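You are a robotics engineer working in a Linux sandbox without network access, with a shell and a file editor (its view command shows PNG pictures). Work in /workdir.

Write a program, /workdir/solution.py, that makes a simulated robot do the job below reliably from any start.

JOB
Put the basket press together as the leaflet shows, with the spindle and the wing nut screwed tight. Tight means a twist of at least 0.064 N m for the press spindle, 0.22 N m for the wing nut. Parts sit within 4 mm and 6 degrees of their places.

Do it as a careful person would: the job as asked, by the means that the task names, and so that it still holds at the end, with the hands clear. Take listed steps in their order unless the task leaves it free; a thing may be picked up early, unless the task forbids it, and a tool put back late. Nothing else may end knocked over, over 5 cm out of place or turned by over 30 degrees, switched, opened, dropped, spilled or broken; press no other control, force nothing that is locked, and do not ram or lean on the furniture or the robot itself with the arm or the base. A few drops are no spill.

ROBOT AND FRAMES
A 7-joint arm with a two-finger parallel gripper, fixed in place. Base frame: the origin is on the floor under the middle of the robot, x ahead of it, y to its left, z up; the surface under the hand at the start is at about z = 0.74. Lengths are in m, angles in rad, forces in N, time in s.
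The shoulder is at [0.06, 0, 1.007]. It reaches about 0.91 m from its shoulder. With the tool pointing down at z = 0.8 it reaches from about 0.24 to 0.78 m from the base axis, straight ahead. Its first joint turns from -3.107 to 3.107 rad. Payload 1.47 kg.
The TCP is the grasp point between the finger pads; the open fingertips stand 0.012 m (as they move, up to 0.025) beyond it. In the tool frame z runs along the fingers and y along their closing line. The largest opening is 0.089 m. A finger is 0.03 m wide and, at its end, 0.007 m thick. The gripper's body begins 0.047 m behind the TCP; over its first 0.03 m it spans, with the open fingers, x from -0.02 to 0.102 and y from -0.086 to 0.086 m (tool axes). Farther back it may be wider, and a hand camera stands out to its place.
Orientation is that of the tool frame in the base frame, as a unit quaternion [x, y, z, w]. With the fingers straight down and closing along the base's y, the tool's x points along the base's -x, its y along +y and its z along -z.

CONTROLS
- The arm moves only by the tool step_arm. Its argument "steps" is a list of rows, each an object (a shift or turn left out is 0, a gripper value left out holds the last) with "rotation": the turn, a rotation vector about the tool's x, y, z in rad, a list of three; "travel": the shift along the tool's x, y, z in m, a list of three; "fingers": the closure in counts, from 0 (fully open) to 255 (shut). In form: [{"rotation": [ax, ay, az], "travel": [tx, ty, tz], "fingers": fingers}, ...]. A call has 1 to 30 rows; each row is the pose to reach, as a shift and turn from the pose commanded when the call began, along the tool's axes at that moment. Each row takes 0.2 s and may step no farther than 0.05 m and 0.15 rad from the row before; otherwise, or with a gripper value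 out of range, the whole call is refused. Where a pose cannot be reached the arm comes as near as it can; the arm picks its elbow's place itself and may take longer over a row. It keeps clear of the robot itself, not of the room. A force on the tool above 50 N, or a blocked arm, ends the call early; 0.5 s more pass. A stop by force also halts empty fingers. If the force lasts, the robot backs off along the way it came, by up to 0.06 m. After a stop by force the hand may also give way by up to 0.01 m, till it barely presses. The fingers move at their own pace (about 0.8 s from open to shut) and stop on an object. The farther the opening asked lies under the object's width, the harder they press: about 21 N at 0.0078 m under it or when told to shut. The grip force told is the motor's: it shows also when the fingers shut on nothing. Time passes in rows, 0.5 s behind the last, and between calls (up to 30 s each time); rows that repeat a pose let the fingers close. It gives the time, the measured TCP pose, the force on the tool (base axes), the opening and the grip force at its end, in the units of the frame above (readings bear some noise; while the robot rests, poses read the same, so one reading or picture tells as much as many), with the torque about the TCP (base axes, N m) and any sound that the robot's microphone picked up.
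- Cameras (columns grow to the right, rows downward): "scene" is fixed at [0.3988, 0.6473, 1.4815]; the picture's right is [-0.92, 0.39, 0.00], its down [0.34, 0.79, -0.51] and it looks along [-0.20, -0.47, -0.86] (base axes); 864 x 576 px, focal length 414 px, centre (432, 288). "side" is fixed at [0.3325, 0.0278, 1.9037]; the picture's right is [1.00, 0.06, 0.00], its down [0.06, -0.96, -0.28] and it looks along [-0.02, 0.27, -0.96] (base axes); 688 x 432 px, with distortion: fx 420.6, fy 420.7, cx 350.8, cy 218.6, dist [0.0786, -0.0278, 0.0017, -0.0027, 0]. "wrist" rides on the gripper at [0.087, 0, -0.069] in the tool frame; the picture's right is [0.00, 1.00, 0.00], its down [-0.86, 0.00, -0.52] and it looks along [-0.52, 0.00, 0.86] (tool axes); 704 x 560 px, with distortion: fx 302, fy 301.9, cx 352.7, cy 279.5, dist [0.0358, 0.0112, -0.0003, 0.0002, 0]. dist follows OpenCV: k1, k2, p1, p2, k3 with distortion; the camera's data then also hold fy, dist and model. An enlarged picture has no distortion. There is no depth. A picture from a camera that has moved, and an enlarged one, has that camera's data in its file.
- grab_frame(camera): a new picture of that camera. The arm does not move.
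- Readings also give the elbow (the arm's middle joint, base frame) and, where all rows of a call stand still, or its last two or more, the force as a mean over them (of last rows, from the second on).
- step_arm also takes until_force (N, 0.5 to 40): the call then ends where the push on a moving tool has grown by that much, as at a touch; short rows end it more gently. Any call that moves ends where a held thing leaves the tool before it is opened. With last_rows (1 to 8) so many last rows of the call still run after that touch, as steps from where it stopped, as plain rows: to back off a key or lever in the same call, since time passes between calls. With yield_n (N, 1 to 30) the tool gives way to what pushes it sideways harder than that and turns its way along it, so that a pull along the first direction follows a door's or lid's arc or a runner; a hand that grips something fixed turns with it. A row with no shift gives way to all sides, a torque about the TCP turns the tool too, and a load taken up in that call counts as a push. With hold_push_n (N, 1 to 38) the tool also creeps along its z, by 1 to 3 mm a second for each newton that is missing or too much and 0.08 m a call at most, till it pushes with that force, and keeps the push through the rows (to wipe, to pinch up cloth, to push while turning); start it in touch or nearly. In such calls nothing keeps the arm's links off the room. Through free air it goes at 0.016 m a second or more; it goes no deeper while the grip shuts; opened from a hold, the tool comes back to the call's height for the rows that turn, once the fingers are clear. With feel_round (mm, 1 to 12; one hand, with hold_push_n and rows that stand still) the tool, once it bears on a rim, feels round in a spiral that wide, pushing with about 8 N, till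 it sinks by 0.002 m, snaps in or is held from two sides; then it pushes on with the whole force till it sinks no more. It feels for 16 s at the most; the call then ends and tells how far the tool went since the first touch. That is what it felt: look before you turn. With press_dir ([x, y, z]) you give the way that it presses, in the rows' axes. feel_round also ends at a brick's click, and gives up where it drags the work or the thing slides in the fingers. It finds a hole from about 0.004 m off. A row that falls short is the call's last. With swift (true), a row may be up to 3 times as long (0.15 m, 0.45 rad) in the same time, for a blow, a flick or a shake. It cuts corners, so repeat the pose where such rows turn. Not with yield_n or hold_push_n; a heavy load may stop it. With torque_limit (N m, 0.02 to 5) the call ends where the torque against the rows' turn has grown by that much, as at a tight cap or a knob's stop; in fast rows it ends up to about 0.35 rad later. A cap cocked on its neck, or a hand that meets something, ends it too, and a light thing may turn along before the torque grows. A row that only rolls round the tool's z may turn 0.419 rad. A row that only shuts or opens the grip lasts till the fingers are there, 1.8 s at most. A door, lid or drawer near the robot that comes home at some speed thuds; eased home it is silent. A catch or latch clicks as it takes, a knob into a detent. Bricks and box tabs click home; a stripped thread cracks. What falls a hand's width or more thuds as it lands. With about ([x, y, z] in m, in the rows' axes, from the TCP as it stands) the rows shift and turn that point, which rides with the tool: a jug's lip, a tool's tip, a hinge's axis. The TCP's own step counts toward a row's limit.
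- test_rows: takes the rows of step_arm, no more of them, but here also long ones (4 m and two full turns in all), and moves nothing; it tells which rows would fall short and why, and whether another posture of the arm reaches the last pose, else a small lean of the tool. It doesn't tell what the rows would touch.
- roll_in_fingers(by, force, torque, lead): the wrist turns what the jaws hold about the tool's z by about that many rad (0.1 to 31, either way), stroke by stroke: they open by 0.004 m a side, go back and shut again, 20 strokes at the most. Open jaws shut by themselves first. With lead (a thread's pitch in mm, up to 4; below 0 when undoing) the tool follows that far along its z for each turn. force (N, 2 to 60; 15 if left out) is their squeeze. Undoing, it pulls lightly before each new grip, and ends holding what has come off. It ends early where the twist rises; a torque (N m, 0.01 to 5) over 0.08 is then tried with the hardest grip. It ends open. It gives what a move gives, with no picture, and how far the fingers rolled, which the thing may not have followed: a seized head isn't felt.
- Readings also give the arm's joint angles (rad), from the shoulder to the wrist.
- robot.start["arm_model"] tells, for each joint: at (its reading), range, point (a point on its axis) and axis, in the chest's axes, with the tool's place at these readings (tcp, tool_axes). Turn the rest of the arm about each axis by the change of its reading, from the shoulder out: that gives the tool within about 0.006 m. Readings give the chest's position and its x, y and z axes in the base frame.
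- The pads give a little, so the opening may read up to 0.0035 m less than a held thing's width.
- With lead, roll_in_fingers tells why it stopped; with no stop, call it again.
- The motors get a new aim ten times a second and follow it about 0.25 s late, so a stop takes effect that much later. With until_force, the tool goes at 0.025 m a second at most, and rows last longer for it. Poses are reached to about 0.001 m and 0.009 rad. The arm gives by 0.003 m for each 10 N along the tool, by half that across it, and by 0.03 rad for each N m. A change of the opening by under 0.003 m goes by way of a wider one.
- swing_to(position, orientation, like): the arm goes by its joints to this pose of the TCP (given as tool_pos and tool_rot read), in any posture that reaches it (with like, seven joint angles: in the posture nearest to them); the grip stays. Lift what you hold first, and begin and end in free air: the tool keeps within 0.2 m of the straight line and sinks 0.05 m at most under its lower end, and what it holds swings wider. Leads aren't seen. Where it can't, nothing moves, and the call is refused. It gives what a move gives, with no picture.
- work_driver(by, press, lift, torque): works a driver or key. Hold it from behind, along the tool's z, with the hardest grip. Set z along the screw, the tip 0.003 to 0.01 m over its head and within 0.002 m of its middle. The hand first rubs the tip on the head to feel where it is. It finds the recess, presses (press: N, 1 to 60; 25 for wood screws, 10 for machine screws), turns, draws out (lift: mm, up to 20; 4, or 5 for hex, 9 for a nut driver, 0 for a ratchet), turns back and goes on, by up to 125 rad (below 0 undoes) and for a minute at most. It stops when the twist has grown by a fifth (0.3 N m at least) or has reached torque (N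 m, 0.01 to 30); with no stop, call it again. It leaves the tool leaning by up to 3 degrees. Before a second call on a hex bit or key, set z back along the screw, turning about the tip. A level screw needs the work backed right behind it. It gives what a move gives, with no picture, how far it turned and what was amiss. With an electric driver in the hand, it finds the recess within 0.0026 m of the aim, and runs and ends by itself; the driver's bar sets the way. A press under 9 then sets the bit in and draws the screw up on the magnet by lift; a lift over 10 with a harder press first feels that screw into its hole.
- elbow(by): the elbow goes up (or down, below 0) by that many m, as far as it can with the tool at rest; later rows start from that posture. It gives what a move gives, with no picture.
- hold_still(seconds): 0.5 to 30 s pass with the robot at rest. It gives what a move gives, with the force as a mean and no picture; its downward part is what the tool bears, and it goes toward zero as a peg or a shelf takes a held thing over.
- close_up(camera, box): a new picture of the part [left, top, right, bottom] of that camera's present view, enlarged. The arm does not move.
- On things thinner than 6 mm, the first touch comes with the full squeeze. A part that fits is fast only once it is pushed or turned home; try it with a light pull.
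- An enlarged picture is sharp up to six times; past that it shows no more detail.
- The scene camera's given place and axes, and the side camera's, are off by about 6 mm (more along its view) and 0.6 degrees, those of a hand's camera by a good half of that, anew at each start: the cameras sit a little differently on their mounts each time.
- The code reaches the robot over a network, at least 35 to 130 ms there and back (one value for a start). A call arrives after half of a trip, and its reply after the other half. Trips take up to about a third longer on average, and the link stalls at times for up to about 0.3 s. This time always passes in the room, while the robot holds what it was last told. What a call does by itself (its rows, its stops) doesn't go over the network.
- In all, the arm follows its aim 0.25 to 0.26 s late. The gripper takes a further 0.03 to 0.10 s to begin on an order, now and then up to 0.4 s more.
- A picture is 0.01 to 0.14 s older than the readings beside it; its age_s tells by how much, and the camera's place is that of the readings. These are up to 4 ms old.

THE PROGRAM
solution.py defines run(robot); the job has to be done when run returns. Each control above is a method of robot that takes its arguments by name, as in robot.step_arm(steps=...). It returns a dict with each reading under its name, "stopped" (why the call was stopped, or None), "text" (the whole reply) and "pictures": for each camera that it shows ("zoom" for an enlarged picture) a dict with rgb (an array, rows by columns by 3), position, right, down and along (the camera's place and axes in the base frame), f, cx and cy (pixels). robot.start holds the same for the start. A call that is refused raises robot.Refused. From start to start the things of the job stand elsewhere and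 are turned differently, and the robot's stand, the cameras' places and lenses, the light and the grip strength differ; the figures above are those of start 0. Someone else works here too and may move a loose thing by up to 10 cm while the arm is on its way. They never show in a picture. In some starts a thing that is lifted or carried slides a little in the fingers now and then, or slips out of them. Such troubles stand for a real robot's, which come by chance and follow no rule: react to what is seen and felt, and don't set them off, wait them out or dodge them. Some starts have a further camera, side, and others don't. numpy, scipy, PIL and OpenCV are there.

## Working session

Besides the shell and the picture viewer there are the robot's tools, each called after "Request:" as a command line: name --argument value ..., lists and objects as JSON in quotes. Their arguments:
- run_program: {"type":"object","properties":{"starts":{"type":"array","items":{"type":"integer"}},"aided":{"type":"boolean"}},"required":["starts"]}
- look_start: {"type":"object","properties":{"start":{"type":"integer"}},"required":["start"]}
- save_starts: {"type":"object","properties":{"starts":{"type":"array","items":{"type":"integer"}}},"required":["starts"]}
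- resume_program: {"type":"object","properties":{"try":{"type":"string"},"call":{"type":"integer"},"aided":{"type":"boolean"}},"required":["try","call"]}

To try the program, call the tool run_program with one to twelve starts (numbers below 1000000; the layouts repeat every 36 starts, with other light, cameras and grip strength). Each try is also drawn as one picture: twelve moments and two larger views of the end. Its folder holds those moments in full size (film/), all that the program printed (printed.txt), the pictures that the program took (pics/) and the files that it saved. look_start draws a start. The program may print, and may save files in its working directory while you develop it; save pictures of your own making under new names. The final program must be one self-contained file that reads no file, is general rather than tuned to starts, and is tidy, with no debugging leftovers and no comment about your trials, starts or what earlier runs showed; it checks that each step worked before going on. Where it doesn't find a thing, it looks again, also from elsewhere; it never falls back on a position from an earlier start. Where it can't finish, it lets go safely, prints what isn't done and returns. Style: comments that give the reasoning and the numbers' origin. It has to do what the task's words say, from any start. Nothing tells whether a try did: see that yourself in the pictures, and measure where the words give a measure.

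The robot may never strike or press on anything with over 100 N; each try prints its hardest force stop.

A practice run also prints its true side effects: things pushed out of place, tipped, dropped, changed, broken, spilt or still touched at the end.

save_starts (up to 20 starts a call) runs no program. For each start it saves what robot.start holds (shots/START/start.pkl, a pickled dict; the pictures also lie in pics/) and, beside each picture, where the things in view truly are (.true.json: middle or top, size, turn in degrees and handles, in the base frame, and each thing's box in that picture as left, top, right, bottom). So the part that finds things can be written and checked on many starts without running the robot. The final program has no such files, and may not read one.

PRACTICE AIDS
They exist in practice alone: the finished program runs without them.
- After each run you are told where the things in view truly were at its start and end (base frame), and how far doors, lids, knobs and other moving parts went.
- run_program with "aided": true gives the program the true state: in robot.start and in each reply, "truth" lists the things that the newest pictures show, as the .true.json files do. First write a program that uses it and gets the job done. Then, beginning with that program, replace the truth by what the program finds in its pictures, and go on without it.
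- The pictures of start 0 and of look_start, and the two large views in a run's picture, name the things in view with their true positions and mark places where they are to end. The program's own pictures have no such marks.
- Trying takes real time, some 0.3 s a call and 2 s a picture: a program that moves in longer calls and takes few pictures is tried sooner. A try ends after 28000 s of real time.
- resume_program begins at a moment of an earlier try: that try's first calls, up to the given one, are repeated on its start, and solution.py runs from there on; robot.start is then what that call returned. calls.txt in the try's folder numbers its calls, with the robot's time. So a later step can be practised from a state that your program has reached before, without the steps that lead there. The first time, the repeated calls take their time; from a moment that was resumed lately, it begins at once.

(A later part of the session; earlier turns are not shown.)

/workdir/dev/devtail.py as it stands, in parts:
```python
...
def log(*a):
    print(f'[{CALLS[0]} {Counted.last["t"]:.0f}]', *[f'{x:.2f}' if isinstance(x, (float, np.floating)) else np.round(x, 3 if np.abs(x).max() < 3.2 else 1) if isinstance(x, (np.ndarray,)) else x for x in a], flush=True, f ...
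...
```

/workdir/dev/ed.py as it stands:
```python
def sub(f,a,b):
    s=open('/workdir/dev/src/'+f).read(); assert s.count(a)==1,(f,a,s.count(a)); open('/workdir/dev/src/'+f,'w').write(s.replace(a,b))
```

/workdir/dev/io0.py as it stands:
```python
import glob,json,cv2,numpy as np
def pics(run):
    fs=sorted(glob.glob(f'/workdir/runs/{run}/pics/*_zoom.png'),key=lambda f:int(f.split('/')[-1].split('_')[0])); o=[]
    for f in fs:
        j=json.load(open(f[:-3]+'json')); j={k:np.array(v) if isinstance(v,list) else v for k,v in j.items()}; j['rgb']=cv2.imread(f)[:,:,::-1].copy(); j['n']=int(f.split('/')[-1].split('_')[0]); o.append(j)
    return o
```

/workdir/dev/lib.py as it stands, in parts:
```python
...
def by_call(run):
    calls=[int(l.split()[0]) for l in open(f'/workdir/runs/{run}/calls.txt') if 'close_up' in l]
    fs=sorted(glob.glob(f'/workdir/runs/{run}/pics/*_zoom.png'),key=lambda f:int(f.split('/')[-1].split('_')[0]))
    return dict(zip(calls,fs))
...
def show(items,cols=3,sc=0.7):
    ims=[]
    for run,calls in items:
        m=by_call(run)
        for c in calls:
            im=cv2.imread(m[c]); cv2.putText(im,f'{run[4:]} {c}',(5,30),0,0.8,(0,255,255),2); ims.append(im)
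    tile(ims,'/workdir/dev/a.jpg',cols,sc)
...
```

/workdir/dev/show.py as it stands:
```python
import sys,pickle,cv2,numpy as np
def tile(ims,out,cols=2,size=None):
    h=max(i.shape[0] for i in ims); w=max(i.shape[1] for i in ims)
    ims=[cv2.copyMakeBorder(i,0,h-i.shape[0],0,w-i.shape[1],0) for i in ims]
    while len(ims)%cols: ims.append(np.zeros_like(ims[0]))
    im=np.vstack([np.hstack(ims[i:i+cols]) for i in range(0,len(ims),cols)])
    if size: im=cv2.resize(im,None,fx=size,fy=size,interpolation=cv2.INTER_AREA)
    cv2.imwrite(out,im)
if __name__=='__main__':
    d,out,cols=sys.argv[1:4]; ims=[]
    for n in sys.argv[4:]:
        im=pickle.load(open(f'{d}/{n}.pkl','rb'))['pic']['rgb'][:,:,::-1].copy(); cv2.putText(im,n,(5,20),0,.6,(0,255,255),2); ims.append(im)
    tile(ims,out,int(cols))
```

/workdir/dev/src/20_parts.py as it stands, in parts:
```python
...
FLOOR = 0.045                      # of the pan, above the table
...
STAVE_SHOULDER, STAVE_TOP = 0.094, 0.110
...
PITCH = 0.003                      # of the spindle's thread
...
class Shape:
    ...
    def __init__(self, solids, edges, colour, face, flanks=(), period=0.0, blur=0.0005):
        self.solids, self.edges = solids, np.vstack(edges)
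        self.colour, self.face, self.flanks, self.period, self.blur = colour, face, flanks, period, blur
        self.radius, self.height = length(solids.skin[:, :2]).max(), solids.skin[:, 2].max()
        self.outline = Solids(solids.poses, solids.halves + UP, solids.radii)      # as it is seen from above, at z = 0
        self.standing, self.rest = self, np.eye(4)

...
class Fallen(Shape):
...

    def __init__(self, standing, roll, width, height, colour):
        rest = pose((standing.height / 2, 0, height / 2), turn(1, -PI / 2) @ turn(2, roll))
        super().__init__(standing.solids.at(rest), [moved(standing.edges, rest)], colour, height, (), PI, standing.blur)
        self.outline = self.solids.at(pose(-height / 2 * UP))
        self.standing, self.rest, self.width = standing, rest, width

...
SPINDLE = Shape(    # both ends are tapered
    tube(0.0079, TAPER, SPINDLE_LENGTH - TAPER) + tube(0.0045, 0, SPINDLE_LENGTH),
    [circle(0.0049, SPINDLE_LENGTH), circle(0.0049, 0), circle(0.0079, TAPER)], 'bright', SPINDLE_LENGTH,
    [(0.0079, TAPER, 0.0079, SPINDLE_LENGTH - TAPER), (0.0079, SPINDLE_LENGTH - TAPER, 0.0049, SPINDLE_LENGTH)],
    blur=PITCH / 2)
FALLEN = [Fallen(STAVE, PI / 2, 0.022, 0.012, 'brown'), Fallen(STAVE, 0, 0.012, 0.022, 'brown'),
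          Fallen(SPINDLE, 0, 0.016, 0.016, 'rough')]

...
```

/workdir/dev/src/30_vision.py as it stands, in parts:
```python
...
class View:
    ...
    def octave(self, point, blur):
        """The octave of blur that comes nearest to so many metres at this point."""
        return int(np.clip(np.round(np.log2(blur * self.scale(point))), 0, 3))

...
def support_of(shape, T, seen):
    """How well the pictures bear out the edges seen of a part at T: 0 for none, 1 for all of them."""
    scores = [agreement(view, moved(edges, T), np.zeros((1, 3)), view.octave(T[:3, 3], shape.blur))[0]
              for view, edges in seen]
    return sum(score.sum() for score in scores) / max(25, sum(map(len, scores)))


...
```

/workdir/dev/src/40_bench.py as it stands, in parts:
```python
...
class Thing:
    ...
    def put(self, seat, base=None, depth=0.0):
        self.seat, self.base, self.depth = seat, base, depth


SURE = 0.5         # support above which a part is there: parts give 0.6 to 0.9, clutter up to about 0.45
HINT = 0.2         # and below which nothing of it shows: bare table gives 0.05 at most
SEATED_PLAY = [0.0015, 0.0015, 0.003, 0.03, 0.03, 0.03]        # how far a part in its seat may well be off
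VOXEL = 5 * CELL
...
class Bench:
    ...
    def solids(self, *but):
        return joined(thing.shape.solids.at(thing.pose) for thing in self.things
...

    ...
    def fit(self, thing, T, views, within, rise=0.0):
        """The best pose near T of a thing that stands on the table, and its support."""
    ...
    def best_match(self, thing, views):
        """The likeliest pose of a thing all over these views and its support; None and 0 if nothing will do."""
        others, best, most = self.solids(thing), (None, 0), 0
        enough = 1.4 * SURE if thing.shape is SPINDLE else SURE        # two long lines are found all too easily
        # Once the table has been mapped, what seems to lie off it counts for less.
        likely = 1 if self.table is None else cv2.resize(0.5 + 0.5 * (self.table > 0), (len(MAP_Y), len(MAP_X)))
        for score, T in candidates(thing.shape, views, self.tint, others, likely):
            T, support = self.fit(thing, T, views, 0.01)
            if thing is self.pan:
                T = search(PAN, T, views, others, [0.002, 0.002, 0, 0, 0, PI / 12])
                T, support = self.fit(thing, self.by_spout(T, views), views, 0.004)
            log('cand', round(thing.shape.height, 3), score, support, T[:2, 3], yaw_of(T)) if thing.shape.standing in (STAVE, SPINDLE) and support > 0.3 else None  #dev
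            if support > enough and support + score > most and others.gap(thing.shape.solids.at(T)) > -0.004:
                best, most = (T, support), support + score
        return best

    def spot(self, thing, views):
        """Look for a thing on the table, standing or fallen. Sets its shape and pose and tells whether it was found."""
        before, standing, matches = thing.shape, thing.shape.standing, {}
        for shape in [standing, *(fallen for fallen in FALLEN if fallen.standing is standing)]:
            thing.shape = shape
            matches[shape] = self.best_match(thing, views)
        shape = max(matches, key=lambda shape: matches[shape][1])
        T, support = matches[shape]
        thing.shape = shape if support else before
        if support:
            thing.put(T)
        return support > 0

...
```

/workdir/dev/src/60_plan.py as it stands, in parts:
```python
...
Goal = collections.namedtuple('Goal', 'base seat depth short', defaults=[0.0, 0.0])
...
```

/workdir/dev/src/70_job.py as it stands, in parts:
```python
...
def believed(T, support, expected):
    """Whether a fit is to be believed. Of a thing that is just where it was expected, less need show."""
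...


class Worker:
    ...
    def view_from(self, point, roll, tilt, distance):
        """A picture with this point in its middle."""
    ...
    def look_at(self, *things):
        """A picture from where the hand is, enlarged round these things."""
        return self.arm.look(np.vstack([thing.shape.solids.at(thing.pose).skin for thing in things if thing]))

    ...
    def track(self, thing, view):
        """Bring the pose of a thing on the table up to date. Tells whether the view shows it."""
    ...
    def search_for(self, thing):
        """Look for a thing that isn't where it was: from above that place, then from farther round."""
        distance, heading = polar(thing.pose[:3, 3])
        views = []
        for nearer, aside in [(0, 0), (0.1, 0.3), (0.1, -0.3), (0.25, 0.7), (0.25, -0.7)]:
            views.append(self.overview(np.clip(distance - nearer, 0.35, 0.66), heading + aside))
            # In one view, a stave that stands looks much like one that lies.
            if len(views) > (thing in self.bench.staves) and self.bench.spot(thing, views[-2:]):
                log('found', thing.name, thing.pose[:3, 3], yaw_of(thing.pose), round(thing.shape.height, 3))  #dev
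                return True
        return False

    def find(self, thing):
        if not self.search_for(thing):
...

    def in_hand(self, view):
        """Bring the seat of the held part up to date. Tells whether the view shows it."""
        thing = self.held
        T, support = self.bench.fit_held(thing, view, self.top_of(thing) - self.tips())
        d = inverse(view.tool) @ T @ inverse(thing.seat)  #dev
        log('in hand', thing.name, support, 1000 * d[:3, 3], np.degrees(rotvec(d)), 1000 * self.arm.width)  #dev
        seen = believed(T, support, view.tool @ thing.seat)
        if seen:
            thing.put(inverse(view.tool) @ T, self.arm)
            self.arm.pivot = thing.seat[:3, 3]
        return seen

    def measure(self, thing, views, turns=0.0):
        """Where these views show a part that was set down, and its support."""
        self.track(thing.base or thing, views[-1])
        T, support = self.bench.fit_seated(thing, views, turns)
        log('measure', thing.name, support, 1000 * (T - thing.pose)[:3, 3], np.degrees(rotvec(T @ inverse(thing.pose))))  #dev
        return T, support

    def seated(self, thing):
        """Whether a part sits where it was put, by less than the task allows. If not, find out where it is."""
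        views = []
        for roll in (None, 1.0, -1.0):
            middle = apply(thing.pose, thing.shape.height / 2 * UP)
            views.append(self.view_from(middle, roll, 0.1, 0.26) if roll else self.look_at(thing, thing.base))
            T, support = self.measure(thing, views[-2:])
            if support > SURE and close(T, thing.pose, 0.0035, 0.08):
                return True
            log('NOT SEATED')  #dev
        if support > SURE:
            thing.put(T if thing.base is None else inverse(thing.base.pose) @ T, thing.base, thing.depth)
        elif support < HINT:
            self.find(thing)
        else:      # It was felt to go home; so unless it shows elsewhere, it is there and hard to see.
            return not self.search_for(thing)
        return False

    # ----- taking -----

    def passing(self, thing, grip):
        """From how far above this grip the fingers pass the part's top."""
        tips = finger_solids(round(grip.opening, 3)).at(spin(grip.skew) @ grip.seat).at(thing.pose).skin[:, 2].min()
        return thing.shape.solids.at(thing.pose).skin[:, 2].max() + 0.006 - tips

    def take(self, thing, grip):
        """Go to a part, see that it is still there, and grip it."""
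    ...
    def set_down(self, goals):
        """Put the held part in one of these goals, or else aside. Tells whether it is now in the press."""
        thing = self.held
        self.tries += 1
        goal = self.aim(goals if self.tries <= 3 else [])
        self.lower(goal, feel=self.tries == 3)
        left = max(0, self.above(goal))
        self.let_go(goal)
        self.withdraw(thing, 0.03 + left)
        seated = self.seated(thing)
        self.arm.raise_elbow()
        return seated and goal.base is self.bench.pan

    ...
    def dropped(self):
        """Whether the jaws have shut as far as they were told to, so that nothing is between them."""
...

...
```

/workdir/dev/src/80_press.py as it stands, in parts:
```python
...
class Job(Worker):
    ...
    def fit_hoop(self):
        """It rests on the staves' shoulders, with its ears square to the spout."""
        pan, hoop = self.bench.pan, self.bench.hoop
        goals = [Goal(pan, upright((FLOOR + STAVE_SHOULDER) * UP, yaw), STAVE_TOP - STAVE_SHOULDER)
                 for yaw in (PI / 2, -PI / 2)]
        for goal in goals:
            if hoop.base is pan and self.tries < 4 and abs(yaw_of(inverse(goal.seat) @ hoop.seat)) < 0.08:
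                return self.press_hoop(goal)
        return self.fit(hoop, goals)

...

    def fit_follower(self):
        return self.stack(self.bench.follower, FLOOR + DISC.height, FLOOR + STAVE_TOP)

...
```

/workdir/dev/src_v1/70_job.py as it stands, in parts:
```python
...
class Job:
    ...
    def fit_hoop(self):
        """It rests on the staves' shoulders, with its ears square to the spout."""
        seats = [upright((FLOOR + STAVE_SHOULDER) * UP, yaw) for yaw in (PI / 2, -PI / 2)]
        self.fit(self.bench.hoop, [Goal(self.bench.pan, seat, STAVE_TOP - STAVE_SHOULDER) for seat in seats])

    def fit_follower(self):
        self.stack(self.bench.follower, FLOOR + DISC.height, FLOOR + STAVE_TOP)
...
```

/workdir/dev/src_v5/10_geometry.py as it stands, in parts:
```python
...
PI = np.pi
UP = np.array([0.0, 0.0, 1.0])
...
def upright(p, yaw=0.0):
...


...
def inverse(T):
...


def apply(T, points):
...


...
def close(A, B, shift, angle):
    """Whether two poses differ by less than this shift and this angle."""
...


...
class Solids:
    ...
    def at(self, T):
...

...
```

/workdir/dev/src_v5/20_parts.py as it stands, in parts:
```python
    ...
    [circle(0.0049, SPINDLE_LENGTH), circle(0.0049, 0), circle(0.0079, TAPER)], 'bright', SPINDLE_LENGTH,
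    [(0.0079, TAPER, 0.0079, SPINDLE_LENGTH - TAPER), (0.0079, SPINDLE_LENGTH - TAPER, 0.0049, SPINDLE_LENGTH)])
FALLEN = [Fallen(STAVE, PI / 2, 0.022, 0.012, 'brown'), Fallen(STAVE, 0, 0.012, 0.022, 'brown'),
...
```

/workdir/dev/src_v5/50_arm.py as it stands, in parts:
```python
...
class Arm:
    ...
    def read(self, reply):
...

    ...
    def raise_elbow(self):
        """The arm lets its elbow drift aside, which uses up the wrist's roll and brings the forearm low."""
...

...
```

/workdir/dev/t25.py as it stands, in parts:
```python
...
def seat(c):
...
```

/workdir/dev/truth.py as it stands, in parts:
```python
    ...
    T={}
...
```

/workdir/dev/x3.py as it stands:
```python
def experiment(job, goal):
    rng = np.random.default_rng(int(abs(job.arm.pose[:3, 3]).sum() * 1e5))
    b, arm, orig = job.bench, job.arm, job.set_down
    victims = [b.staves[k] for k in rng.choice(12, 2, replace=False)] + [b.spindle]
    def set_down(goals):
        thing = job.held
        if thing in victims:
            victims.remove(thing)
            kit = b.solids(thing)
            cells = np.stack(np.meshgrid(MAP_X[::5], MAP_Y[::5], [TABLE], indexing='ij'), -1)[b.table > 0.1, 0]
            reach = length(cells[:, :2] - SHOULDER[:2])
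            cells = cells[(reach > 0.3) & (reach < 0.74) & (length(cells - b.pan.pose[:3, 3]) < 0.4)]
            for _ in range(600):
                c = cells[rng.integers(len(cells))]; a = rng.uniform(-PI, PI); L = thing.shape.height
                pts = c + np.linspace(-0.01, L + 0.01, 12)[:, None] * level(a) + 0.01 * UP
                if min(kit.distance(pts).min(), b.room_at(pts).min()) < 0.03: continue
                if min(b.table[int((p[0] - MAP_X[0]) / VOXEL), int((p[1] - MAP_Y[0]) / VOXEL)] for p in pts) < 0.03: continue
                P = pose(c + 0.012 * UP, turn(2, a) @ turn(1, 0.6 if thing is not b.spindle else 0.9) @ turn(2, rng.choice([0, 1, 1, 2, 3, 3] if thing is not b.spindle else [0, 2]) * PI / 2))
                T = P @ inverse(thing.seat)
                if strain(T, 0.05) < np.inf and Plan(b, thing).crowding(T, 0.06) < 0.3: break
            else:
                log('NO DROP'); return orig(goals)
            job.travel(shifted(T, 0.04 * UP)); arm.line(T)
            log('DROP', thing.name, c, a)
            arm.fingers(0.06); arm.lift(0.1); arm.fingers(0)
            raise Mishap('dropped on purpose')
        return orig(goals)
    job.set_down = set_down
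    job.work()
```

```bash
cd /workdir/dev && python3 - <<'E'
from ed import sub
import re
# blur only for the lying spindle
sub('20_parts.py','''SPINDLE_LENGTH)],
    blur=PITCH / 2)''','''SPINDLE_LENGTH)])''')
sub('20_parts.py','''    def __init__(self, standing, roll, width, height, colour):''','''    def __init__(self, standing, roll, width, height, colour, **more):''')
sub('20_parts.py','''colour, height, (), PI, standing.blur)''','''colour, height, period=PI, **more)''')
sub('20_parts.py','''0.016, 0.016, 'rough')]''','''0.016, 0.016, 'rough', blur=2 / 3 * PITCH)]''')
sub('30_vision.py','''np.zeros((1, 3)), view.octave(T[:3, 3], shape.blur))[0]''','''np.zeros((1, 3)), view.octave(T[:3, 3], shape.blur))[0]''')
sub('40_bench.py','''HINT = 0.2         # and below which nothing of it shows: bare table gives 0.05 at most
''','')
sub('40_bench.py','''        enough = 1.4 * SURE if thing.shape is SPINDLE else SURE        # two long lines are found all too easily
''','''        enough = 0.85 * SURE if thing is self.spindle else SURE        # grey on grey, its outline is faint from afar
''')
sub('40_bench.py','''        for shape in [standing, *(fallen for fallen in FALLEN if fallen.standing is standing)]:
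            thing.shape = shape
            matches[shape] = self.best_match(thing, views)
''','''        for shape in [standing, *FALLEN]:
            if shape.standing is standing and shape is not SPINDLE:        # that can't stand by itself
                thing.shape = shape
                matches[shape] = self.best_match(thing, views)
''')
sub('70_job.py','''        thing = self.held
        T, support = self.bench.fit_held''','''        thing = self.held
        if thing.shape is SPINDLE and abs(thing.seat[2, 2]) < 0.85:
            # Held aslant, its upper end is out of sight and a slide looks like a swing; so its way down is only felt.
            return not self.dropped()
        T, support = self.bench.fit_held''')
s=open('src/70_job.py').read()
a=s.index("        views = []\n        for roll in (None, 1.0, -1.0):"); b=s.index("    # ----- taking -----")
s=s[:a]+'''        views, best, most = [], None, 0
        for roll in (None, 1.0, -1.0):
            middle = apply(thing.pose, thing.shape.height / 2 * UP)
            views.append(self.view_from(middle, roll, 0.1, 0.26) if roll else self.look_at(thing, thing.base))
            T, support = self.measure(thing, views[-2:])
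            if support > most:
                best, most = T, support
            # Two views judge the height better than one, but mustn't overrule it with a much poorer fit.
            if support > max(SURE, most - 0.08) and close(T, thing.pose, 0.0035, 0.08):
                return True
            log('NOT SEATED')  #dev
        if most > SURE:
            thing.put(best if thing.base is None else inverse(thing.base.pose) @ best, thing.base, thing.depth)
        elif believed(T, support, thing.pose):
            return True
        else:
            self.find(thing)
        return False

'''+s[b:]
open('src/70_job.py','w').write(s)
s=open('src/80_press.py').read()
a=s.index("        pan, hoop = self.bench.pan, self.bench.hoop\n        goals"); b=s.index("    def fit_follower")
s=s[:a]+'''        seats = [upright((FLOOR + STAVE_SHOULDER) * UP, yaw) for yaw in (PI / 2, -PI / 2)]
        return self.fit(self.bench.hoop, [Goal(self.bench.pan, seat, STAVE_TOP - STAVE_SHOULDER) for seat in seats])

'''+s[b:]
s=s.replace('support < HINT','support < SURE / 2')
open('src/80_press.py','w').write(s)
E
grep -n "HINT\|press_hoop" src/*.py; sed -i 's/rng.choice(12, 2, replace=False)/rng.choice(12, 1, replace=False)/' x3.py; python3 build.py dev x=x3.py
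```

```text
1964 lines
```

```bash
cd /workdir/dev && python3 - <<'E'
from ed import sub
sub('70_job.py','''thing.put(best if thing.base is None else inverse(thing.base.pose) @ best, thing.base, thing.depth)''','''thing.put(inverse(thing.base.pose) @ best, thing.base, thing.depth)''')
sub('70_job.py','''self.track(thing.base or thing, views[-1])''','''self.track(thing.base, views[-1])''')
sub('70_job.py','''        seated = self.seated(thing)
        self.arm.raise_elbow()
''','''        seated = goal.base and self.seated(thing)
        if not goal.base and not self.track(thing, self.look_at(thing)):
            self.find(thing)
        self.arm.raise_elbow()
''')
sub('70_job.py','''np.vstack([thing.shape.solids.at(thing.pose).skin for thing in things if thing])''','''np.vstack([thing.shape.solids.at(thing.pose).skin for thing in things if thing])''')
E
python3 build.py dev x=x3.py
```

```text
1966 lines
```

Request:
run_program --starts '[12,26,19,31,71,8]'

```text
start 12: the program ran to its end; ended at 973 s after 538 calls; force stops 0; side effects: none; picture: runs/025_start12/film.png
truly, at the start (base frame, m): press pan middle [0.523, 0.264, 0.773], turned -45.0 degrees; oak stave middle [0.146, 0.454, 0.801], turned -60.0 degrees; oak stave middle [0.17, 0.415, 0.801], turned -60.0 degrees; oak stave middle [0.193, 0.375, 0.801], turned -60.0 degrees; oak stave middle [0.216, 0.335, 0.801], turned -60.0 degrees; oak stave middle [0.239, 0.296, 0.801], turned -60.0 degrees; oak stave middle [0.263, 0.256, 0.801], turned -60.0 degrees; oak stave middle [0.202, 0.487, 0.801], turned -60.0 degrees; oak stave middle [0.225, 0.447, 0.801], turned -60.0 degrees; oak stave middle [0.248, 0.407, 0.801], turned -60.0 degrees; oak stave middle [0.271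, 0.368, 0.801], turned -60.0 degrees; oak stave middle [0.295, 0.328, 0.801], turned -60.0 degrees; oak stave middle [0.318, 0.288, 0.801], turned -60.0 degrees; press hoop middle [0.37, 0.548, 0.747], turned -32.0 degrees; drain disc middle [0.811, 0.032, 0.752], turned 29.0 degrees; press follower middle [0.685, 0.134, 0.777], turned 145.0 degrees
truly, at the end (base frame, m): press pan middle [0.523, 0.264, 0.773], turned -45.0 degrees; oak stave middle [0.513, 0.209, 0.84], turned 166.0 degrees; oak stave middle [0.545, 0.21, 0.84], turned -165.0 degrees; oak stave middle [0.545, 0.33, 0.84], turned 165.0 degrees; oak stave middle [0.573, 0.314, 0.84], turned 135.0 degrees; oak stave middle [0.589, 0.286, 0.84], turned -75.0 degrees; oak stave middle [0.469, 0.253, 0.84], turned 105.0 degrees; oak stave middle [0.485, 0.225, 0.84], turned 135.0 degrees; oak stave middle [0.469, 0.285, 0.84], turned -105.0 degrees; oak stave middle [0.485, 0.313, 0.84], turned -135.0 degrees; oak stave middle [0.513, 0.329, 0.84], turned -165.0 degrees; oak stave middle [0.573, 0.226, 0.84], turned -135.0 degrees; oak stave middle [0.589, 0.254, 0.84], turned -105.0 degrees; press hoop middle [0.53, 0.269, 0.886], turned 135.0 degrees; drain disc middle [0.529, 0.27, 0.797], turned 59.0 degrees; press follower middle [0.529, 0.27, 0.846], turned 150.0 degrees
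stave 1: dropped on purpose
the spindle: dropped on purpose
Stopped: the wing nut is nowhere to be seen. Not done: the wing nut, tightening the wing nut, the last look.

start 26: the program ran to its end; ended at 686 s after 444 calls; force stops 0; side effects: none; picture: runs/025_start26/film.png
truly, at the start (base frame, m): press pan middle [0.511, 0.101, 0.773], turned -41.0 degrees; oak stave middle [0.172, 0.378, 0.801], turned -28.0 degrees; oak stave middle [0.212, 0.357, 0.801], turned -28.0 degrees; oak stave middle [0.253, 0.335, 0.801], turned -28.0 degrees; oak stave middle [0.293, 0.313, 0.801], turned -28.0 degrees; oak stave middle [0.334, 0.292, 0.801], turned -28.0 degrees; oak stave middle [0.374, 0.27, 0.801], turned -28.0 degrees; oak stave middle [0.202, 0.435, 0.801], turned -28.0 degrees; oak stave middle [0.242, 0.413, 0.801], turned -28.0 degrees; oak stave middle [0.283, 0.391, 0.801], turned -28.0 degrees; oak stave middle [0.323, 0.37, 0.801], turned -28.0 degrees; oak stave middle [0.364, 0.348, 0.801], turned -28.0 degrees; oak stave middle [0.405, 0.326, 0.801], turned -28.0 degrees; press hoop middle [0.549, 0.494, 0.747], turned -127.0 degrees; drain disc middle [0.821, -0.072, 0.752], turned 31.0 degrees; press follower middle [0.646, 0.297, 0.777], turned -131.0 degrees
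truly, at the end (base frame, m): press pan middle [0.511, 0.101, 0.773], turned -41.0 degrees; oak stave middle [0.557, 0.154, 0.84], turned 138.0 degrees; oak stave middle [0.457, 0.088, 0.84], turned 109.0 degrees; oak stave middle [0.574, 0.127, 0.84], turned -72.0 degrees; oak stave middle [0.577, 0.095, 0.84], turned 79.0 degrees; oak stave middle [0.562, 0.066, 0.84], turned 49.0 degrees; oak stave middle [0.528, 0.168, 0.84], turned -12.0 degrees; oak stave middle [0.47, 0.148, 0.84], turned -132.0 degrees; oak stave middle [0.496, 0.166, 0.84], turned -161.0 degrees; oak stave middle [0.535, 0.049, 0.84], turned 19.0 degrees; oak stave middle [0.504, 0.046, 0.84], turned -11.0 degrees; oak stave middle [0.475, 0.061, 0.84], turned -41.0 degrees; oak stave middle [0.455, 0.119, 0.84], turned 79.0 degrees; press hoop middle [0.517, 0.107, 0.887], turned 139.0 degrees; drain disc middle [0.516, 0.106, 0.797], turned 49.0 degrees; press follower middle [0.517, 0.107, 0.846], turned -173.0 degrees
stave 2: dropped on purpose
the spindle: dropped on purpose
the spindle: the spindle doesn't sit in the fingers as it was taken
the spindle: the spindle doesn't sit in the fingers as it was taken
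the spindle: the spindle doesn't sit in the fingers as it was taken
the spindle: the spindle doesn't sit in the fingers as it was taken
the spindle: the spindle doesn't sit in the fingers as it was taken
the spindle: the spindle doesn't sit in the fingers as it was taken
the spindle: the spindle doesn't sit in the fingers as it was taken
the spindle: the spindle doesn't sit in the fingers as it was taken
the spindle: the spindle doesn't sit in the fingers as it was taken
the spindle: the spindle doesn't sit in the fingers as it was taken
the spindle: the spindle doesn't sit in the fingers as it was taken
Stopped: too many mishaps with the spindle. Not done: the spindle, tightening the spindle, the lower block, the upper block, the washer, the wing nut, tightening the wing nut, the last look.

start 19: the program ran to its end; ended at 929 s after 515 calls; force stops 0; side effects: none; picture: runs/025_start19/film.png
truly, at the start (base frame, m): press pan middle [0.592, 0.211, 0.773], turned -88.0 degrees; oak stave middle [0.342, 0.525, 0.801], turned -90.0 degrees; oak stave middle [0.342, 0.479, 0.801], turned -90.0 degrees; oak stave middle [0.342, 0.433, 0.801], turned -90.0 degrees; oak stave middle [0.342, 0.387, 0.801], turned -90.0 degrees; oak stave middle [0.342, 0.341, 0.801], turned -90.0 degrees; oak stave middle [0.342, 0.295, 0.801], turned -90.0 degrees; oak stave middle [0.406, 0.525, 0.801], turned -90.0 degrees; oak stave middle [0.406, 0.479, 0.801], turned -90.0 degrees; oak stave middle [0.406, 0.433, 0.801], turned -90.0 degrees; oak stave middle [0.406, 0.387, 0.801], turned -90.0 degrees; oak stave middle [0.406, 0.341, 0.801], turned -90.0 degrees; oak stave middle [0.406, 0.295, 0.801], turned -90.0 degrees; press hoop middle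 [0.733, 0.442, 0.747], turned -6.0 degrees; drain disc middle [0.611, -0.126, 0.752], turned 174.0 degrees; press follower middle [0.637, 0.021, 0.777], turned -101.0 degrees
truly, at the end (base frame, m): press pan middle [0.592, 0.211, 0.773], turned -88.0 degrees; oak stave middle [0.571, 0.156, 0.84], turned 152.0 degrees; oak stave middle [0.602, 0.149, 0.84], turned -178.0 degrees; oak stave middle [0.548, 0.178, 0.84], turned 122.0 degrees; oak stave middle [0.655, 0.183, 0.84], turned -118.0 degrees; oak stave middle [0.662, 0.213, 0.84], turned -88.0 degrees; oak stave middle [0.653, 0.244, 0.84], turned 122.0 degrees; oak stave middle [0.538, 0.209, 0.84], turned -88.0 degrees; oak stave middle [0.545, 0.24, 0.84], turned -118.0 degrees; oak stave middle [0.567, 0.264, 0.84], turned -148.0 degrees; oak stave middle [0.633, 0.159, 0.84], turned -148.0 degrees; oak stave middle [0.598, 0.273, 0.84], turned -178.0 degrees; oak stave middle [0.629, 0.266, 0.84], turned 152.0 degrees; press hoop middle [0.6, 0.21, 0.886], turned 92.0 degrees; drain disc middle [0.599, 0.211, 0.797], turned -110.0 degrees; press follower middle [0.601, 0.211, 0.846], turned 5.0 degrees
stave 6: dropped on purpose
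the spindle: dropped on purpose
Stopped: the wing nut is nowhere to be seen. Not done: the wing nut, tightening the wing nut, the last look.

start 31: the program ran to its end; ended at 1259 s after 703 calls; force stops 0; side effects: none; picture: runs/025_start31/film.png
truly, at the start (base frame, m): press pan middle [0.63, 0.344, 0.773], turned 145.0 degrees; oak stave middle [0.186, 0.437, 0.801], turned -54.0 degrees; oak stave middle [0.212, 0.399, 0.801], turned -54.0 degrees; oak stave middle [0.239, 0.362, 0.801], turned -54.0 degrees; oak stave middle [0.266, 0.325, 0.801], turned -54.0 degrees; oak stave middle [0.293, 0.287, 0.801], turned -54.0 degrees; oak stave middle [0.32, 0.25, 0.801], turned -54.0 degrees; oak stave middle [0.238, 0.474, 0.801], turned -54.0 degrees; oak stave middle [0.264, 0.437, 0.801], turned -54.0 degrees; oak stave middle [0.291, 0.399, 0.801], turned -54.0 degrees; oak stave middle [0.318, 0.362, 0.801], turned -54.0 degrees; oak stave middle [0.345, 0.325, 0.801], turned -54.0 degrees; oak stave middle [0.372, 0.288, 0.801], turned -54.0 degrees; press hoop middle [0.478, 0.533, 0.747], turned -107.0 degrees; drain disc middle [0.93, 0.025, 0.752], turned 29.0 degrees; press follower middle [0.809, 0.195, 0.777], turned 33.0 degrees
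truly, at the end (base frame, m): press pan middle [0.608, 0.33, 0.773], turned 143.0 degrees; oak stave middle [0.554, 0.361, 0.84], turned -127.0 degrees; oak stave middle [0.652, 0.286, 0.84], turned -128.0 degrees; oak stave middle [0.611, 0.385, 0.84], turned 173.0 degrees; oak stave middle [0.665, 0.316, 0.84], turned -97.0 degrees; oak stave middle [0.641, 0.373, 0.84], turned 143.0 degrees; oak stave middle [0.661, 0.347, 0.84], turned -68.0 degrees; oak stave middle [0.566, 0.275, 0.84], turned 143.0 degrees; oak stave middle [0.542, 0.332, 0.84], turned -98.0 degrees; oak stave middle [0.596, 0.262, 0.84], turned 173.0 degrees; oak stave middle [0.627, 0.267, 0.84], turned -157.0 degrees; oak stave middle [0.579, 0.381, 0.84], turned -157.0 degrees; oak stave middle [0.546, 0.3, 0.84], turned 113.0 degrees; press hoop middle [0.604, 0.323, 0.886], turned 143.0 degrees; drain disc middle [0.604, 0.324, 0.797], turned 67.0 degrees; press follower middle [0.603, 0.323, 0.846], turned 40.0 degrees
stave 5: dropped on purpose
stave 12: the stave has moved
the spindle: dropped on purpose
the spindle: the spindle has moved
the spindle: stopped in row 8: the held thing left the tool
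The press is put together.

start 71: the program ran to its end; ended at 648 s after 385 calls; force stops 0; side effects: none; picture: runs/025_start71/film.png
truly, at the start (base frame, m): press pan middle [0.519, -0.231, 0.773], turned -93.0 degrees; oak stave middle [0.311, 0.166, 0.801], turned -91.0 degrees; oak stave middle [0.31, 0.12, 0.801], turned -91.0 degrees; oak stave middle [0.309, 0.074, 0.801], turned -91.0 degrees; oak stave middle [0.308, 0.028, 0.801], turned -91.0 degrees; oak stave middle [0.307, -0.018, 0.801], turned -91.0 degrees; oak stave middle [0.306, -0.064, 0.801], turned -91.0 degrees; oak stave middle [0.375, 0.165, 0.801], turned -91.0 degrees; oak stave middle [0.374, 0.119, 0.801], turned -91.0 degrees; oak stave middle [0.373, 0.073, 0.801], turned -91.0 degrees; oak stave middle [0.372, 0.027, 0.801], turned -91.0 degrees; oak stave middle [0.371, -0.019, 0.801], turned -91.0 degrees; oak stave middle [0.37, -0.065, 0.801], turned -91.0 degrees; press hoop middle [0.623, 0.009, 0.747], turned 65.0 degrees; drain disc middle [0.557, -0.609, 0.752], turned 133.0 degrees; press follower middle [0.525, -0.453, 0.777], turned -6.0 degrees
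truly, at the end (base frame, m): press pan middle [0.519, -0.231, 0.773], turned -93.0 degrees; oak stave middle [0.524, -0.293, 0.84], turned 177.0 degrees; oak stave middle [0.475, -0.198, 0.84], turned -122.0 degrees; oak stave middle [0.582, -0.203, 0.84], turned 117.0 degrees; oak stave middle [0.589, -0.234, 0.84], turned 87.0 degrees; oak stave middle [0.579, -0.265, 0.84], turned 57.0 degrees; oak stave middle [0.555, -0.287, 0.84], turned 27.0 degrees; oak stave middle [0.466, -0.228, 0.84], turned 87.0 degrees; oak stave middle [0.499, -0.176, 0.84], turned -153.0 degrees; oak stave middle [0.472, -0.259, 0.84], turned 117.0 degrees; oak stave middle [0.493, -0.283, 0.84], turned 147.0 degrees; oak stave middle [0.561, -0.179, 0.84], turned -33.0 degrees; oak stave middle [0.53, -0.17, 0.84], turned -3.0 degrees; press hoop middle [0.528, -0.231, 0.887], turned -93.0 degrees; drain disc middle [0.527, -0.23, 0.797], turned 145.0 degrees; press follower middle [0.526, -0.231, 0.846], turned 6.0 degrees
stave 5: dropped on purpose
the spindle: dropped on purpose
Stopped: the spindle is nowhere to be seen. Not done: the spindle, tightening the spindle, the lower block, the upper block, the washer, the wing nut, tightening the wing nut, the last look.

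start 8: the program ran to its end; ended at 899 s after 589 calls; force stops 0; side effects: none; picture: runs/025_start8/film.png
truly, at the start (base frame, m): press pan middle [0.555, 0.014, 0.773], turned -94.0 degrees; oak stave middle [0.436, 0.411, 0.801], turned -102.0 degrees; oak stave middle [0.426, 0.366, 0.801], turned -102.0 degrees; oak stave middle [0.416, 0.321, 0.801], turned -102.0 degrees; oak stave middle [0.406, 0.276, 0.801], turned -102.0 degrees; oak stave middle [0.397, 0.231, 0.801], turned -102.0 degrees; oak stave middle [0.387, 0.186, 0.801], turned -102.0 degrees; oak stave middle [0.498, 0.397, 0.801], turned -102.0 degrees; oak stave middle [0.489, 0.353, 0.801], turned -102.0 degrees; oak stave middle [0.479, 0.308, 0.801], turned -102.0 degrees; oak stave middle [0.469, 0.263, 0.801], turned -102.0 degrees; oak stave middle [0.459, 0.218, 0.801], turned -102.0 degrees; oak stave middle [0.449, 0.173, 0.801], turned -102.0 degrees; press hoop middle [0.658, 0.3, 0.747], turned 67.0 degrees; drain disc middle [0.663, -0.426, 0.752], turned 168.0 degrees; press follower middle [0.6, -0.178, 0.777], turned -110.0 degrees
truly, at the end (base frame, m): press pan middle [0.555, 0.014, 0.773], turned -94.0 degrees; oak stave middle [0.512, 0.048, 0.84], turned -124.0 degrees; oak stave middle [0.56, -0.047, 0.84], turned 176.0 degrees; oak stave middle [0.59, -0.041, 0.84], turned -154.0 degrees; oak stave middle [0.615, -0.021, 0.84], turned -124.0 degrees; oak stave middle [0.625, 0.009, 0.84], turned -93.0 degrees; oak stave middle [0.503, 0.017, 0.84], turned 86.0 degrees; oak stave middle [0.509, -0.014, 0.84], turned 116.0 degrees; oak stave middle [0.53, -0.037, 0.84], turned 146.0 degrees; oak stave middle [0.536, 0.068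, 0.84], turned -154.0 degrees; oak stave middle [0.567, 0.075, 0.84], turned 176.0 degrees; oak stave middle [0.597, 0.065, 0.84], turned 146.0 degrees; oak stave middle [0.619, 0.041, 0.84], turned 116.0 degrees; press hoop middle [0.564, 0.017, 0.887], turned 86.0 degrees; drain disc middle [0.563, 0.013, 0.797], turned -120.0 degrees; press follower middle [0.562, 0.014, 0.846], turned -102.0 degrees
stave 1: dropped on purpose
stave 12: the stave has moved
the spindle: dropped on purpose
the spindle: stopped in row 17: the held thing left the tool
the spindle: stopped in row 18: the held thing left the tool
the spindle: stopped in row 4: the force on the tool changed by as much as was asked
Stopped: too many mishaps with the spindle. Not done: the spindle, tightening the spindle, the lower block, the upper block, the washer, the wing nut, tightening the wing nut, the last look.
```

```bash
cd /workdir && for s in 12 19; do echo "=== $s"; tail -8 runs/025_start$s/log.txt | cut -c1-190; done; for s in 26 71 8; do echo "=== $s"; awk '/DROP spindle/{f=1} f' runs/025_start$s/log.txt | grep -v "way\|track pan\|== " | sed 's/ -\?0\. *\]/]/g' | cut -c1-170 | head -$([ $s = 8 ] && echo 70 || echo 22); done
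```

```text
=== 12
[522 946] measure wing nut 0.47 [ 0.665 -0.26  -2.525] [-0.484  0.943  1.748]
[522 946] NOT SEATED
[524 949] track pan 0.58 [ 0.264 -0.171] 0.00
[524 949] measure wing nut 0.27 [-0.16  -0.282 -1.13 ] [ 0.241 -0.446  2.14 ]
[524 949] NOT SEATED
[526 953] track pan 0.55 [-0.15   0.279] 0.00
[526 953] measure wing nut 0.30 [0.016 0.06  0.29 ] [-0.318 -0.52  -1.207]
[526 953] NOT SEATED
=== 19
[499 902] measure wing nut 0.43 [ 0.751  0.34  -0.853] [-0.8    1.591  0.676]
[499 902] NOT SEATED
[501 905] track pan 0.54 [-0.016  0.826] -0.00
[501 905] measure wing nut 0.33 [ 0.562 -0.314 -0.097] [-0.03   1.434  0.158]
[501 905] NOT SEATED
[503 909] track pan 0.54 [-0.097 -1.307] 0.00
[503 909] measure wing nut 0.40 [-0.289  0.502 -0.994] [4.  4.5 0.4]
[503 909] NOT SEATED
=== 26
[340 577] DROP spindle [0.645 0.44  0.74 ] -1.56
[343 582] MISHAP the spindle dropped on purpose 0.00 [0.645 0.311 0.955] [0.3, 0.3, 0.3]
[349 587] cand 0.02 0.70 0.48 [0.608 0.351] 1.46
[349 587] found spindle [0.608 0.351 0.74 ] 1.46 0.02
[349 587] take spindle [0.608 0.351 0.74 ] pick [ 0.651  0.57   0.767  0.887  0.     0.   ] place [ 0.622  1.068  0.767 -0.02   0.     0.    ] None
[352 594] track spindle 0.58 [ 2.741 -0.637] 0.01
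[356 601] gripped 15.60 [ 0.595  0.245 -0.331] [1.1, 0.7, 0.5] 28.00
[359 605] in hand spindle 0.47 [-0.395  0.3    0.565] [-0.035 -1.24   0.139] 15.60
[359 605] MISHAP the spindle the spindle doesn't sit in the fingers as it was taken 15.60 [0.361 0.546 0.821] [0.3, 0.4, -2.3]
[364 608] in hand spindle 0.45 [0.338 0.29  0.3  ] [-0.032 -1.273  0.092] 15.60
[364 608] MISHAP the spindle the spindle doesn't sit in the fingers as it was taken 15.60 [0.361 0.545 0.82 ] [0.2, -0.4, -2.4]
[369 611] in hand spindle 0.47 [0.252 0.286 0.265] [-0.032 -1.241  0.134] 15.60
[369 611] MISHAP the spindle the spindle doesn't sit in the fingers as it was taken 15.60 [0.359 0.545 0.821] [-0.5, 0.0, -2.7]
[374 614] in hand spindle 0.47 [0.681 0.302 0.247] [-0.035 -1.329  0.125] 15.60
[374 614] MISHAP the spindle the spindle doesn't sit in the fingers as it was taken 15.60 [0.36  0.544 0.821] [-0.6, 0.3, -2.4]
[379 617] in hand spindle 0.47 [-0.373  0.326  0.648] [-0.036 -1.304  0.081] 15.60
[379 617] MISHAP the spindle the spindle doesn't sit in the fingers as it was taken 15.60 [0.36  0.545 0.82 ] [-0.4, 0.2, -2.1]
[384 620] in hand spindle 0.48 [0.336 0.288 0.346] [-0.032 -1.297  0.078] 15.60
[384 620] MISHAP the spindle the spindle doesn't sit in the fingers as it was taken 15.60 [0.362 0.545 0.823] [-0.6, -0.2, -1.6]
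[389 624] in hand spindle 0.48 [1.027 0.308 0.21 ] [-0.034 -1.39   0.084] 15.60
[389 624] MISHAP the spindle the spindle doesn't sit in the fingers as it was taken 15.60 [0.359 0.543 0.821] [0.0, -0.2, -3.4]
[394 627] in hand spindle 0.47 [0.388 0.288 0.255] [-0.032 -1.27   0.113] 15.60
=== 71
[365 617] DROP spindle [ 0.735 -0.04   0.74 ] -3.11
[368 621] MISHAP the spindle dropped on purpose 0.00 [ 0.607 -0.045  0.954] [-0.4, 0.2, -0.2]
[372 626] swing from [ 1.089 -0.141 -1.206  2.525 -0.119 -0.218 -1.124] [ 0.525 -0.372 -0.569  2.201 -0.258  0.37  -0.988]
[373 628] swung to [-0.068  0.215 -0.014  1.093  0.     1.834 ] None
[381 640] cand 0.02 0.37 0.31 [ 0.827 -0.411] 3.09
[381 640] cand 0.02 0.35 0.53 [ 0.631 -0.18 ] 3.04
[383 644] cand 0.02 0.31 0.36 [ 0.677 -0.182] 3.01
=== 8
[348 586] DROP spindle [0.765 0.095 0.74 ] 2.05
[351 590] MISHAP the spindle dropped on purpose 0.00 [0.705 0.209 0.954] [0.2, 0.8, 0.0]
[356 594] cand 0.02 0.40 0.35 [0.589 0.183] 2.04
[356 594] cand 0.02 0.39 0.32 [0.821 0.606] -0.00
[358 597] cand 0.02 0.51 0.57 [0.617 0.129] 2.05
[358 597] cand 0.02 0.43 0.35 [0.587 0.186] 2.05
[360 600] cand 0.02 0.47 0.58 [0.616 0.129] 2.05
[360 600] cand 0.02 0.38 0.35 [0.586 0.188] 2.03
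[362 604] cand 0.02 0.52 0.48 [0.611 0.142] 2.06
[362 604] cand 0.02 0.39 0.35 [ 1.121 -0.137] 1.44
[362 604] found spindle [0.611 0.142 0.74 ] 2.06 0.02
[362 604] take spindle [0.611 0.142 0.74 ] pick [ 0.56   0.327  0.77   1.731  0.     0.244] place [ 0.412 -0.377  0.77  -0.146  0.     0.244] None
[365 612] track spindle 0.64 [ 5.1 -5.1] 0.04
[370 619] gripped 15.60 [ 0.081  0.712 -0.474] [0.1, -1.3, -0.4] 27.70
[374 628] in hand spindle 0.60 [-1.8 -0.4 -5.3] [-0.1  3.9 -0.3] 15.60
[376 629] in hand spindle 0.52 [-0.014 -0.006  0.016] [-0.006 -0.028 -0.018] 15.60
[381 635] lowered True 5.14 [ 0.406 -0.242] [-1.3, 1.1, 0.7]
[382 637] pushed None 5.21 [ 0.863 -0.673] [-2.4, 2.0, 7.0]
[383 637] in hand spindle 0.58 [-0.123 -0.09   0.907] [ 0.   4.6] 15.60
[386 640] track spindle 0.72 [-6.2  3.1] -0.01
[386 640] take spindle [ 0.399 -0.127  0.74 ] pick [ 0.351 -0.353  0.769 -0.181  0.    -0.9   ] place [ 0.518 -0.905  0.853  0.243 -0.     0.671 ] stand
[389 644] track spindle 0.66 [-0.645  0.009] -0.02
[393 650] gripped 15.30 [0.676 0.02  0.225] [0.0, -0.4, 1.1] 28.30
[396 655] track stand 0.78 [-0.344 -0.003] -0.00
[400 662] lowered True 0.44 [ 0.042 -0.389] [0.9, -0.6, -1.7]
[403 666] track stand 0.75 [ 0.301 -0.393] -0.01
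[403 666] measure spindle 0.74 [-0.02  -0.166 -0.16 ] [ 0.1    0.217 -0.001]
[403 666] take spindle [ 0.363 -0.394  0.744] pick [ 0.497 -0.916  0.909 -0.013  0.     0.    ] place [ 0.503  0.027  0.945 -0.089  0.     0.    ] pan
[406 669] track stand 0.76 [-0.022  0.302] 0.01
[411 677] gripped 15.80 [ 0.576  0.226 -0.29 ] [-0.5, -0.7, 1.1] 28.70
[413 683] !! step_arm ['heard: thud, thud, thud', 'stopped in row 17: the held thing left the tool; the commanded pose is now the measured one']
[413 683] MISHAP the spindle stopped in row 17: the held thing left the tool 4.80 [ 0.554 -0.094  1.095] [1.4, 1.8, -0.5]
[418 687] cand 0.02 0.51 0.48 [ 0.712 -0.206] 0.67
[418 687] cand 0.02 0.46 0.35 [ 0.661 -0.245] 0.66
[418 687] cand 0.02 0.45 0.33 [ 0.775 -0.15 ] 0.78
[418 687] found spindle [ 0.712 -0.206  0.74 ] 0.67 0.02
[418 687] take spindle [ 0.712 -0.206  0.74 ] pick [ 0.67  -0.338  0.769  1.011 -0.    -0.9  ] place [ 0.518 -0.905  0.868  0.245 -0.     0.671] stand
[421 692] track spindle 0.58 [ 1.618 -0.17 ] -0.02
[426 700] gripped 15.70 [0.235 0.582 0.228] [-0.5, 0.8, -0.1] 28.30
[429 705] track stand 0.77 [ 0.212 -0.121] 0.00
[434 712] lowered False -4.49 [-0.093  1.353] [-0.5, 0.0, -1.9]
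[437 716] track stand 0.80 [-0.056 -0.094] -0.01
[437 716] measure spindle 0.82 [-0.082 -0.244 -0.15 ] [-0.011  0.135]
[437 716] take spindle [ 0.363 -0.394  0.744] pick [ 0.497 -0.915  0.909 -0.012  0.     0.    ] place [ 0.503  0.027  0.945 -0.089  0.     0.    ] pan
[440 720] track stand 0.78 [-0.113  0.484] -0.00
[445 728] gripped 16.00 [ 0.139 -0.405  0.069] [-0.4, -0.2, -0.2] 27.40
[447 734] !! step_arm ['heard: thud', 'stopped in row 18: the held thing left the tool; the commanded pose is now the measured one']
[447 734] MISHAP the spindle stopped in row 18: the held thing left the tool 5.00 [ 0.555 -0.08   1.096] [0.4, 2.7, 0.7]
[452 737] cand 0.02 0.37 0.38 [ 0.373 -0.188] 2.41
[454 740] cand 0.02 0.40 0.39 [ 0.361 -0.166] 2.30
[456 744] cand 0.02 0.40 0.47 [ 0.37 -0.17] 2.16
[456 744] cand 0.02 0.31 0.32 [0.774 0.605] -0.00
[456 744] found spindle [ 0.37 -0.17  0.74] 2.16 0.02
[456 744] take spindle [ 0.37 -0.17  0.74] pick [ 0.354 -0.501  0.767 -0.48   0.     0.   ] place [ 0.587 -0.33   0.767  0.853  0.     0.    ] None
[459 749] track spindle 0.74 [-1.7 -5.8] 0.00
[460 753] MISHAP the spindle stopped in row 4: the force on the tool changed by as much as was asked 25.80 [ 0.37  -0.175  0.78 ] [0.2, -0.2, 0.5]
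[463 754] take spindle [ 0.369 -0.176  0.74 ] pick [ 0.355 -0.518  0.767 -0.46   0.     0.   ] place [ 0.587 -0.33   0.767  0.853  0.     0.    ] None
[466 756] track spindle 0.67 [-2.9 -4.9] 0.05
[471 764] gripped 15.60 [ 0.422 -0.764 -0.266] [-0.1, -0.5, 0.0] 27.80
[474 769] in hand spindle 0.58 [0.253 0.223 0.55 ] [-0.027 -1.066  0.041] 15.60
[476 773] lowered True -0.36 [ 0.825 -0.482] [0.5, 0.8, -2.4]
[479 776] track spindle 0.75 [ 2.171 -0.868] -0.03
[480 778] take spindle [ 0.617 -0.191  0.74 ] pick [ 0.589 -0.33   0.767  0.827  0.     0.    ] place [ 0.587 -0.33   0.767  0.853  0.     0.    ] None
[483 780] track spindle 0.75 [-1.819 -1.711] -0.00
[488 787] gripped 15.70 [ 0.565  0.75  -0.702] [0.8, 0.5, 0.3] 28.10
[491 789] in hand spindle 0.62 [ 0.156  0.201 -0.141] [-0.022 -0.674  0.041] 15.70
[496 796] lowered True -1.33 [ 0.245 -0.047] [-0.9, 0.1, -1.2]
[499 798] track spindle 0.76 [ 0.563 -1.156] -0.03
[499 798] take spindle [ 0.616 -0.191  0.74 ] pick [ 0.588 -0.331  0.767  0.826  0.     0.   ] place [ 0.587 -0.33   0.767  0.853  0.     0.    ] None
[502 801] track spindle 0.74 [-0.341  0.157] 0.01
```

```bash
cd /workdir && grep -B7 -m1 "measure wing nut" runs/025_start12/log.txt | cut -c1-170;  grep -B7 -m1 "measure wing nut" runs/025_start19/log.txt | cut -c1-170; grep -A3 -m1 "measure wing nut" runs/025_start31/log.txt | cut -c1-170; grep -B3 "left the tool" runs/025_start8/log.txt runs/025_start31/log.txt runs/024_start31/log.txt | grep "way\|MISH" | cut -c1-200;  cd dev && cat > t30.py <<'E'
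from lib import *
m=by_call('025_start8')
show([('025_start12',[522,524]),('025_start19',[499,501]),('025_start71',[375,377,379,381]),('025_start8',[c for c in m if c in(415,418,449,452)])],cols=4,sc=0.6)
E
python3 t30.py
```

```text
[506 924] track wing nut 0.86 [-0.158  0.51 ] -0.00
[511 931] gripped 30.10 [-0.43  -0.078  0.367] [-0.1, -0.3, -0.3] 21.70
[512 932] way 0.78 0.83 0.85 0.93 0.98 1.03 1.03
[514 936] in hand wing nut 0.80 [-0.285  0.248 -0.026] [-0.055 -0.213 -0.225] 30.10
[514 936] track pan 0.61 [ 0.063 -0.073] 0.00
[519 943] lowered True 0.46 [-0.011  0.244] [0.0, -0.8, -2.7]
[522 946] track pan 0.60 [0.023 0.04 ] -0.00
[522 946] measure wing nut 0.47 [ 0.665 -0.26  -2.525] [-0.484  0.943  1.748]
[483 880] track wing nut 0.85 [-0.659 -0.213] -0.01
[488 887] gripped 30.20 [ 0.577  0.456 -1.051] [1.3, -0.2, -0.5] 27.80
[489 888] way 0.78 0.83 0.83 0.83 0.85 0.93 1.00 1.03
[491 893] in hand wing nut 0.86 [-0.367  0.585  0.186] [-0.065  0.529 -0.068] 30.20
[491 893] track pan 0.61 [0.269 0.184] 0.00
[496 899] lowered False -4.10 [-0.256 -0.074] [0.4, 0.0, -1.9]
[499 902] track pan 0.61 [-0.509  0.048] 0.00
[499 902] measure wing nut 0.43 [ 0.751  0.34  -0.853] [-0.8    1.591  0.676]
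[544 1009] measure wing nut 0.87 [-0.161 -0.001 -0.788] [ 0.536 -0.876 -0.12 ]
[544 1009] == step tightening the wing nut q [ 0.5  0.6  0.2  0.9 -0.1  1.6 -0.1]
[546 1010] track pan 0.63 [0.36  0.222] -0.00
[546 1010] measure wing nut 0.89 [-0.181 -0.003 -0.954] [ 0.61  -0.925 -0.053]
runs/025_start8/log.txt-[412 679] way 0.96 0.99 0.99 0.99 1.02 1.09 1.09 1.09
runs/025_start8/log.txt:[413 683] MISHAP the spindle stopped in row 17: the held thing left the tool 4.80 [ 0.554 -0.094  1.095] [1.4, 1.8, -0.5]
runs/025_start8/log.txt-[446 730] way 0.96 0.99 0.99 0.99 1.02 1.10 1.10 1.10
runs/025_start8/log.txt:[447 734] MISHAP the spindle stopped in row 18: the held thing left the tool 5.00 [ 0.555 -0.08   1.096] [0.4, 2.7, 0.7]
runs/025_start31/log.txt-[384 669] way 0.78 0.83 0.83 0.86 0.87 0.87 0.87 0.87 0.87
runs/025_start31/log.txt:[385 672] MISHAP the spindle stopped in row 8: the held thing left the tool 4.00 [0.434 0.169 0.833] [0.1, -0.5, -0.2]
runs/024_start31/log.txt-[365 638] way 0.96 0.99 0.99 0.99 0.99 1.00 1.08 1.08 1.08 1.08 1.08 1.08 1.08 1.08
runs/024_start31/log.txt:[366 642] MISHAP the spindle stopped in row 15: the held thing left the tool 4.30 [0.692 0.206 0.998] [-1.4, 1.8, 1.4]
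```

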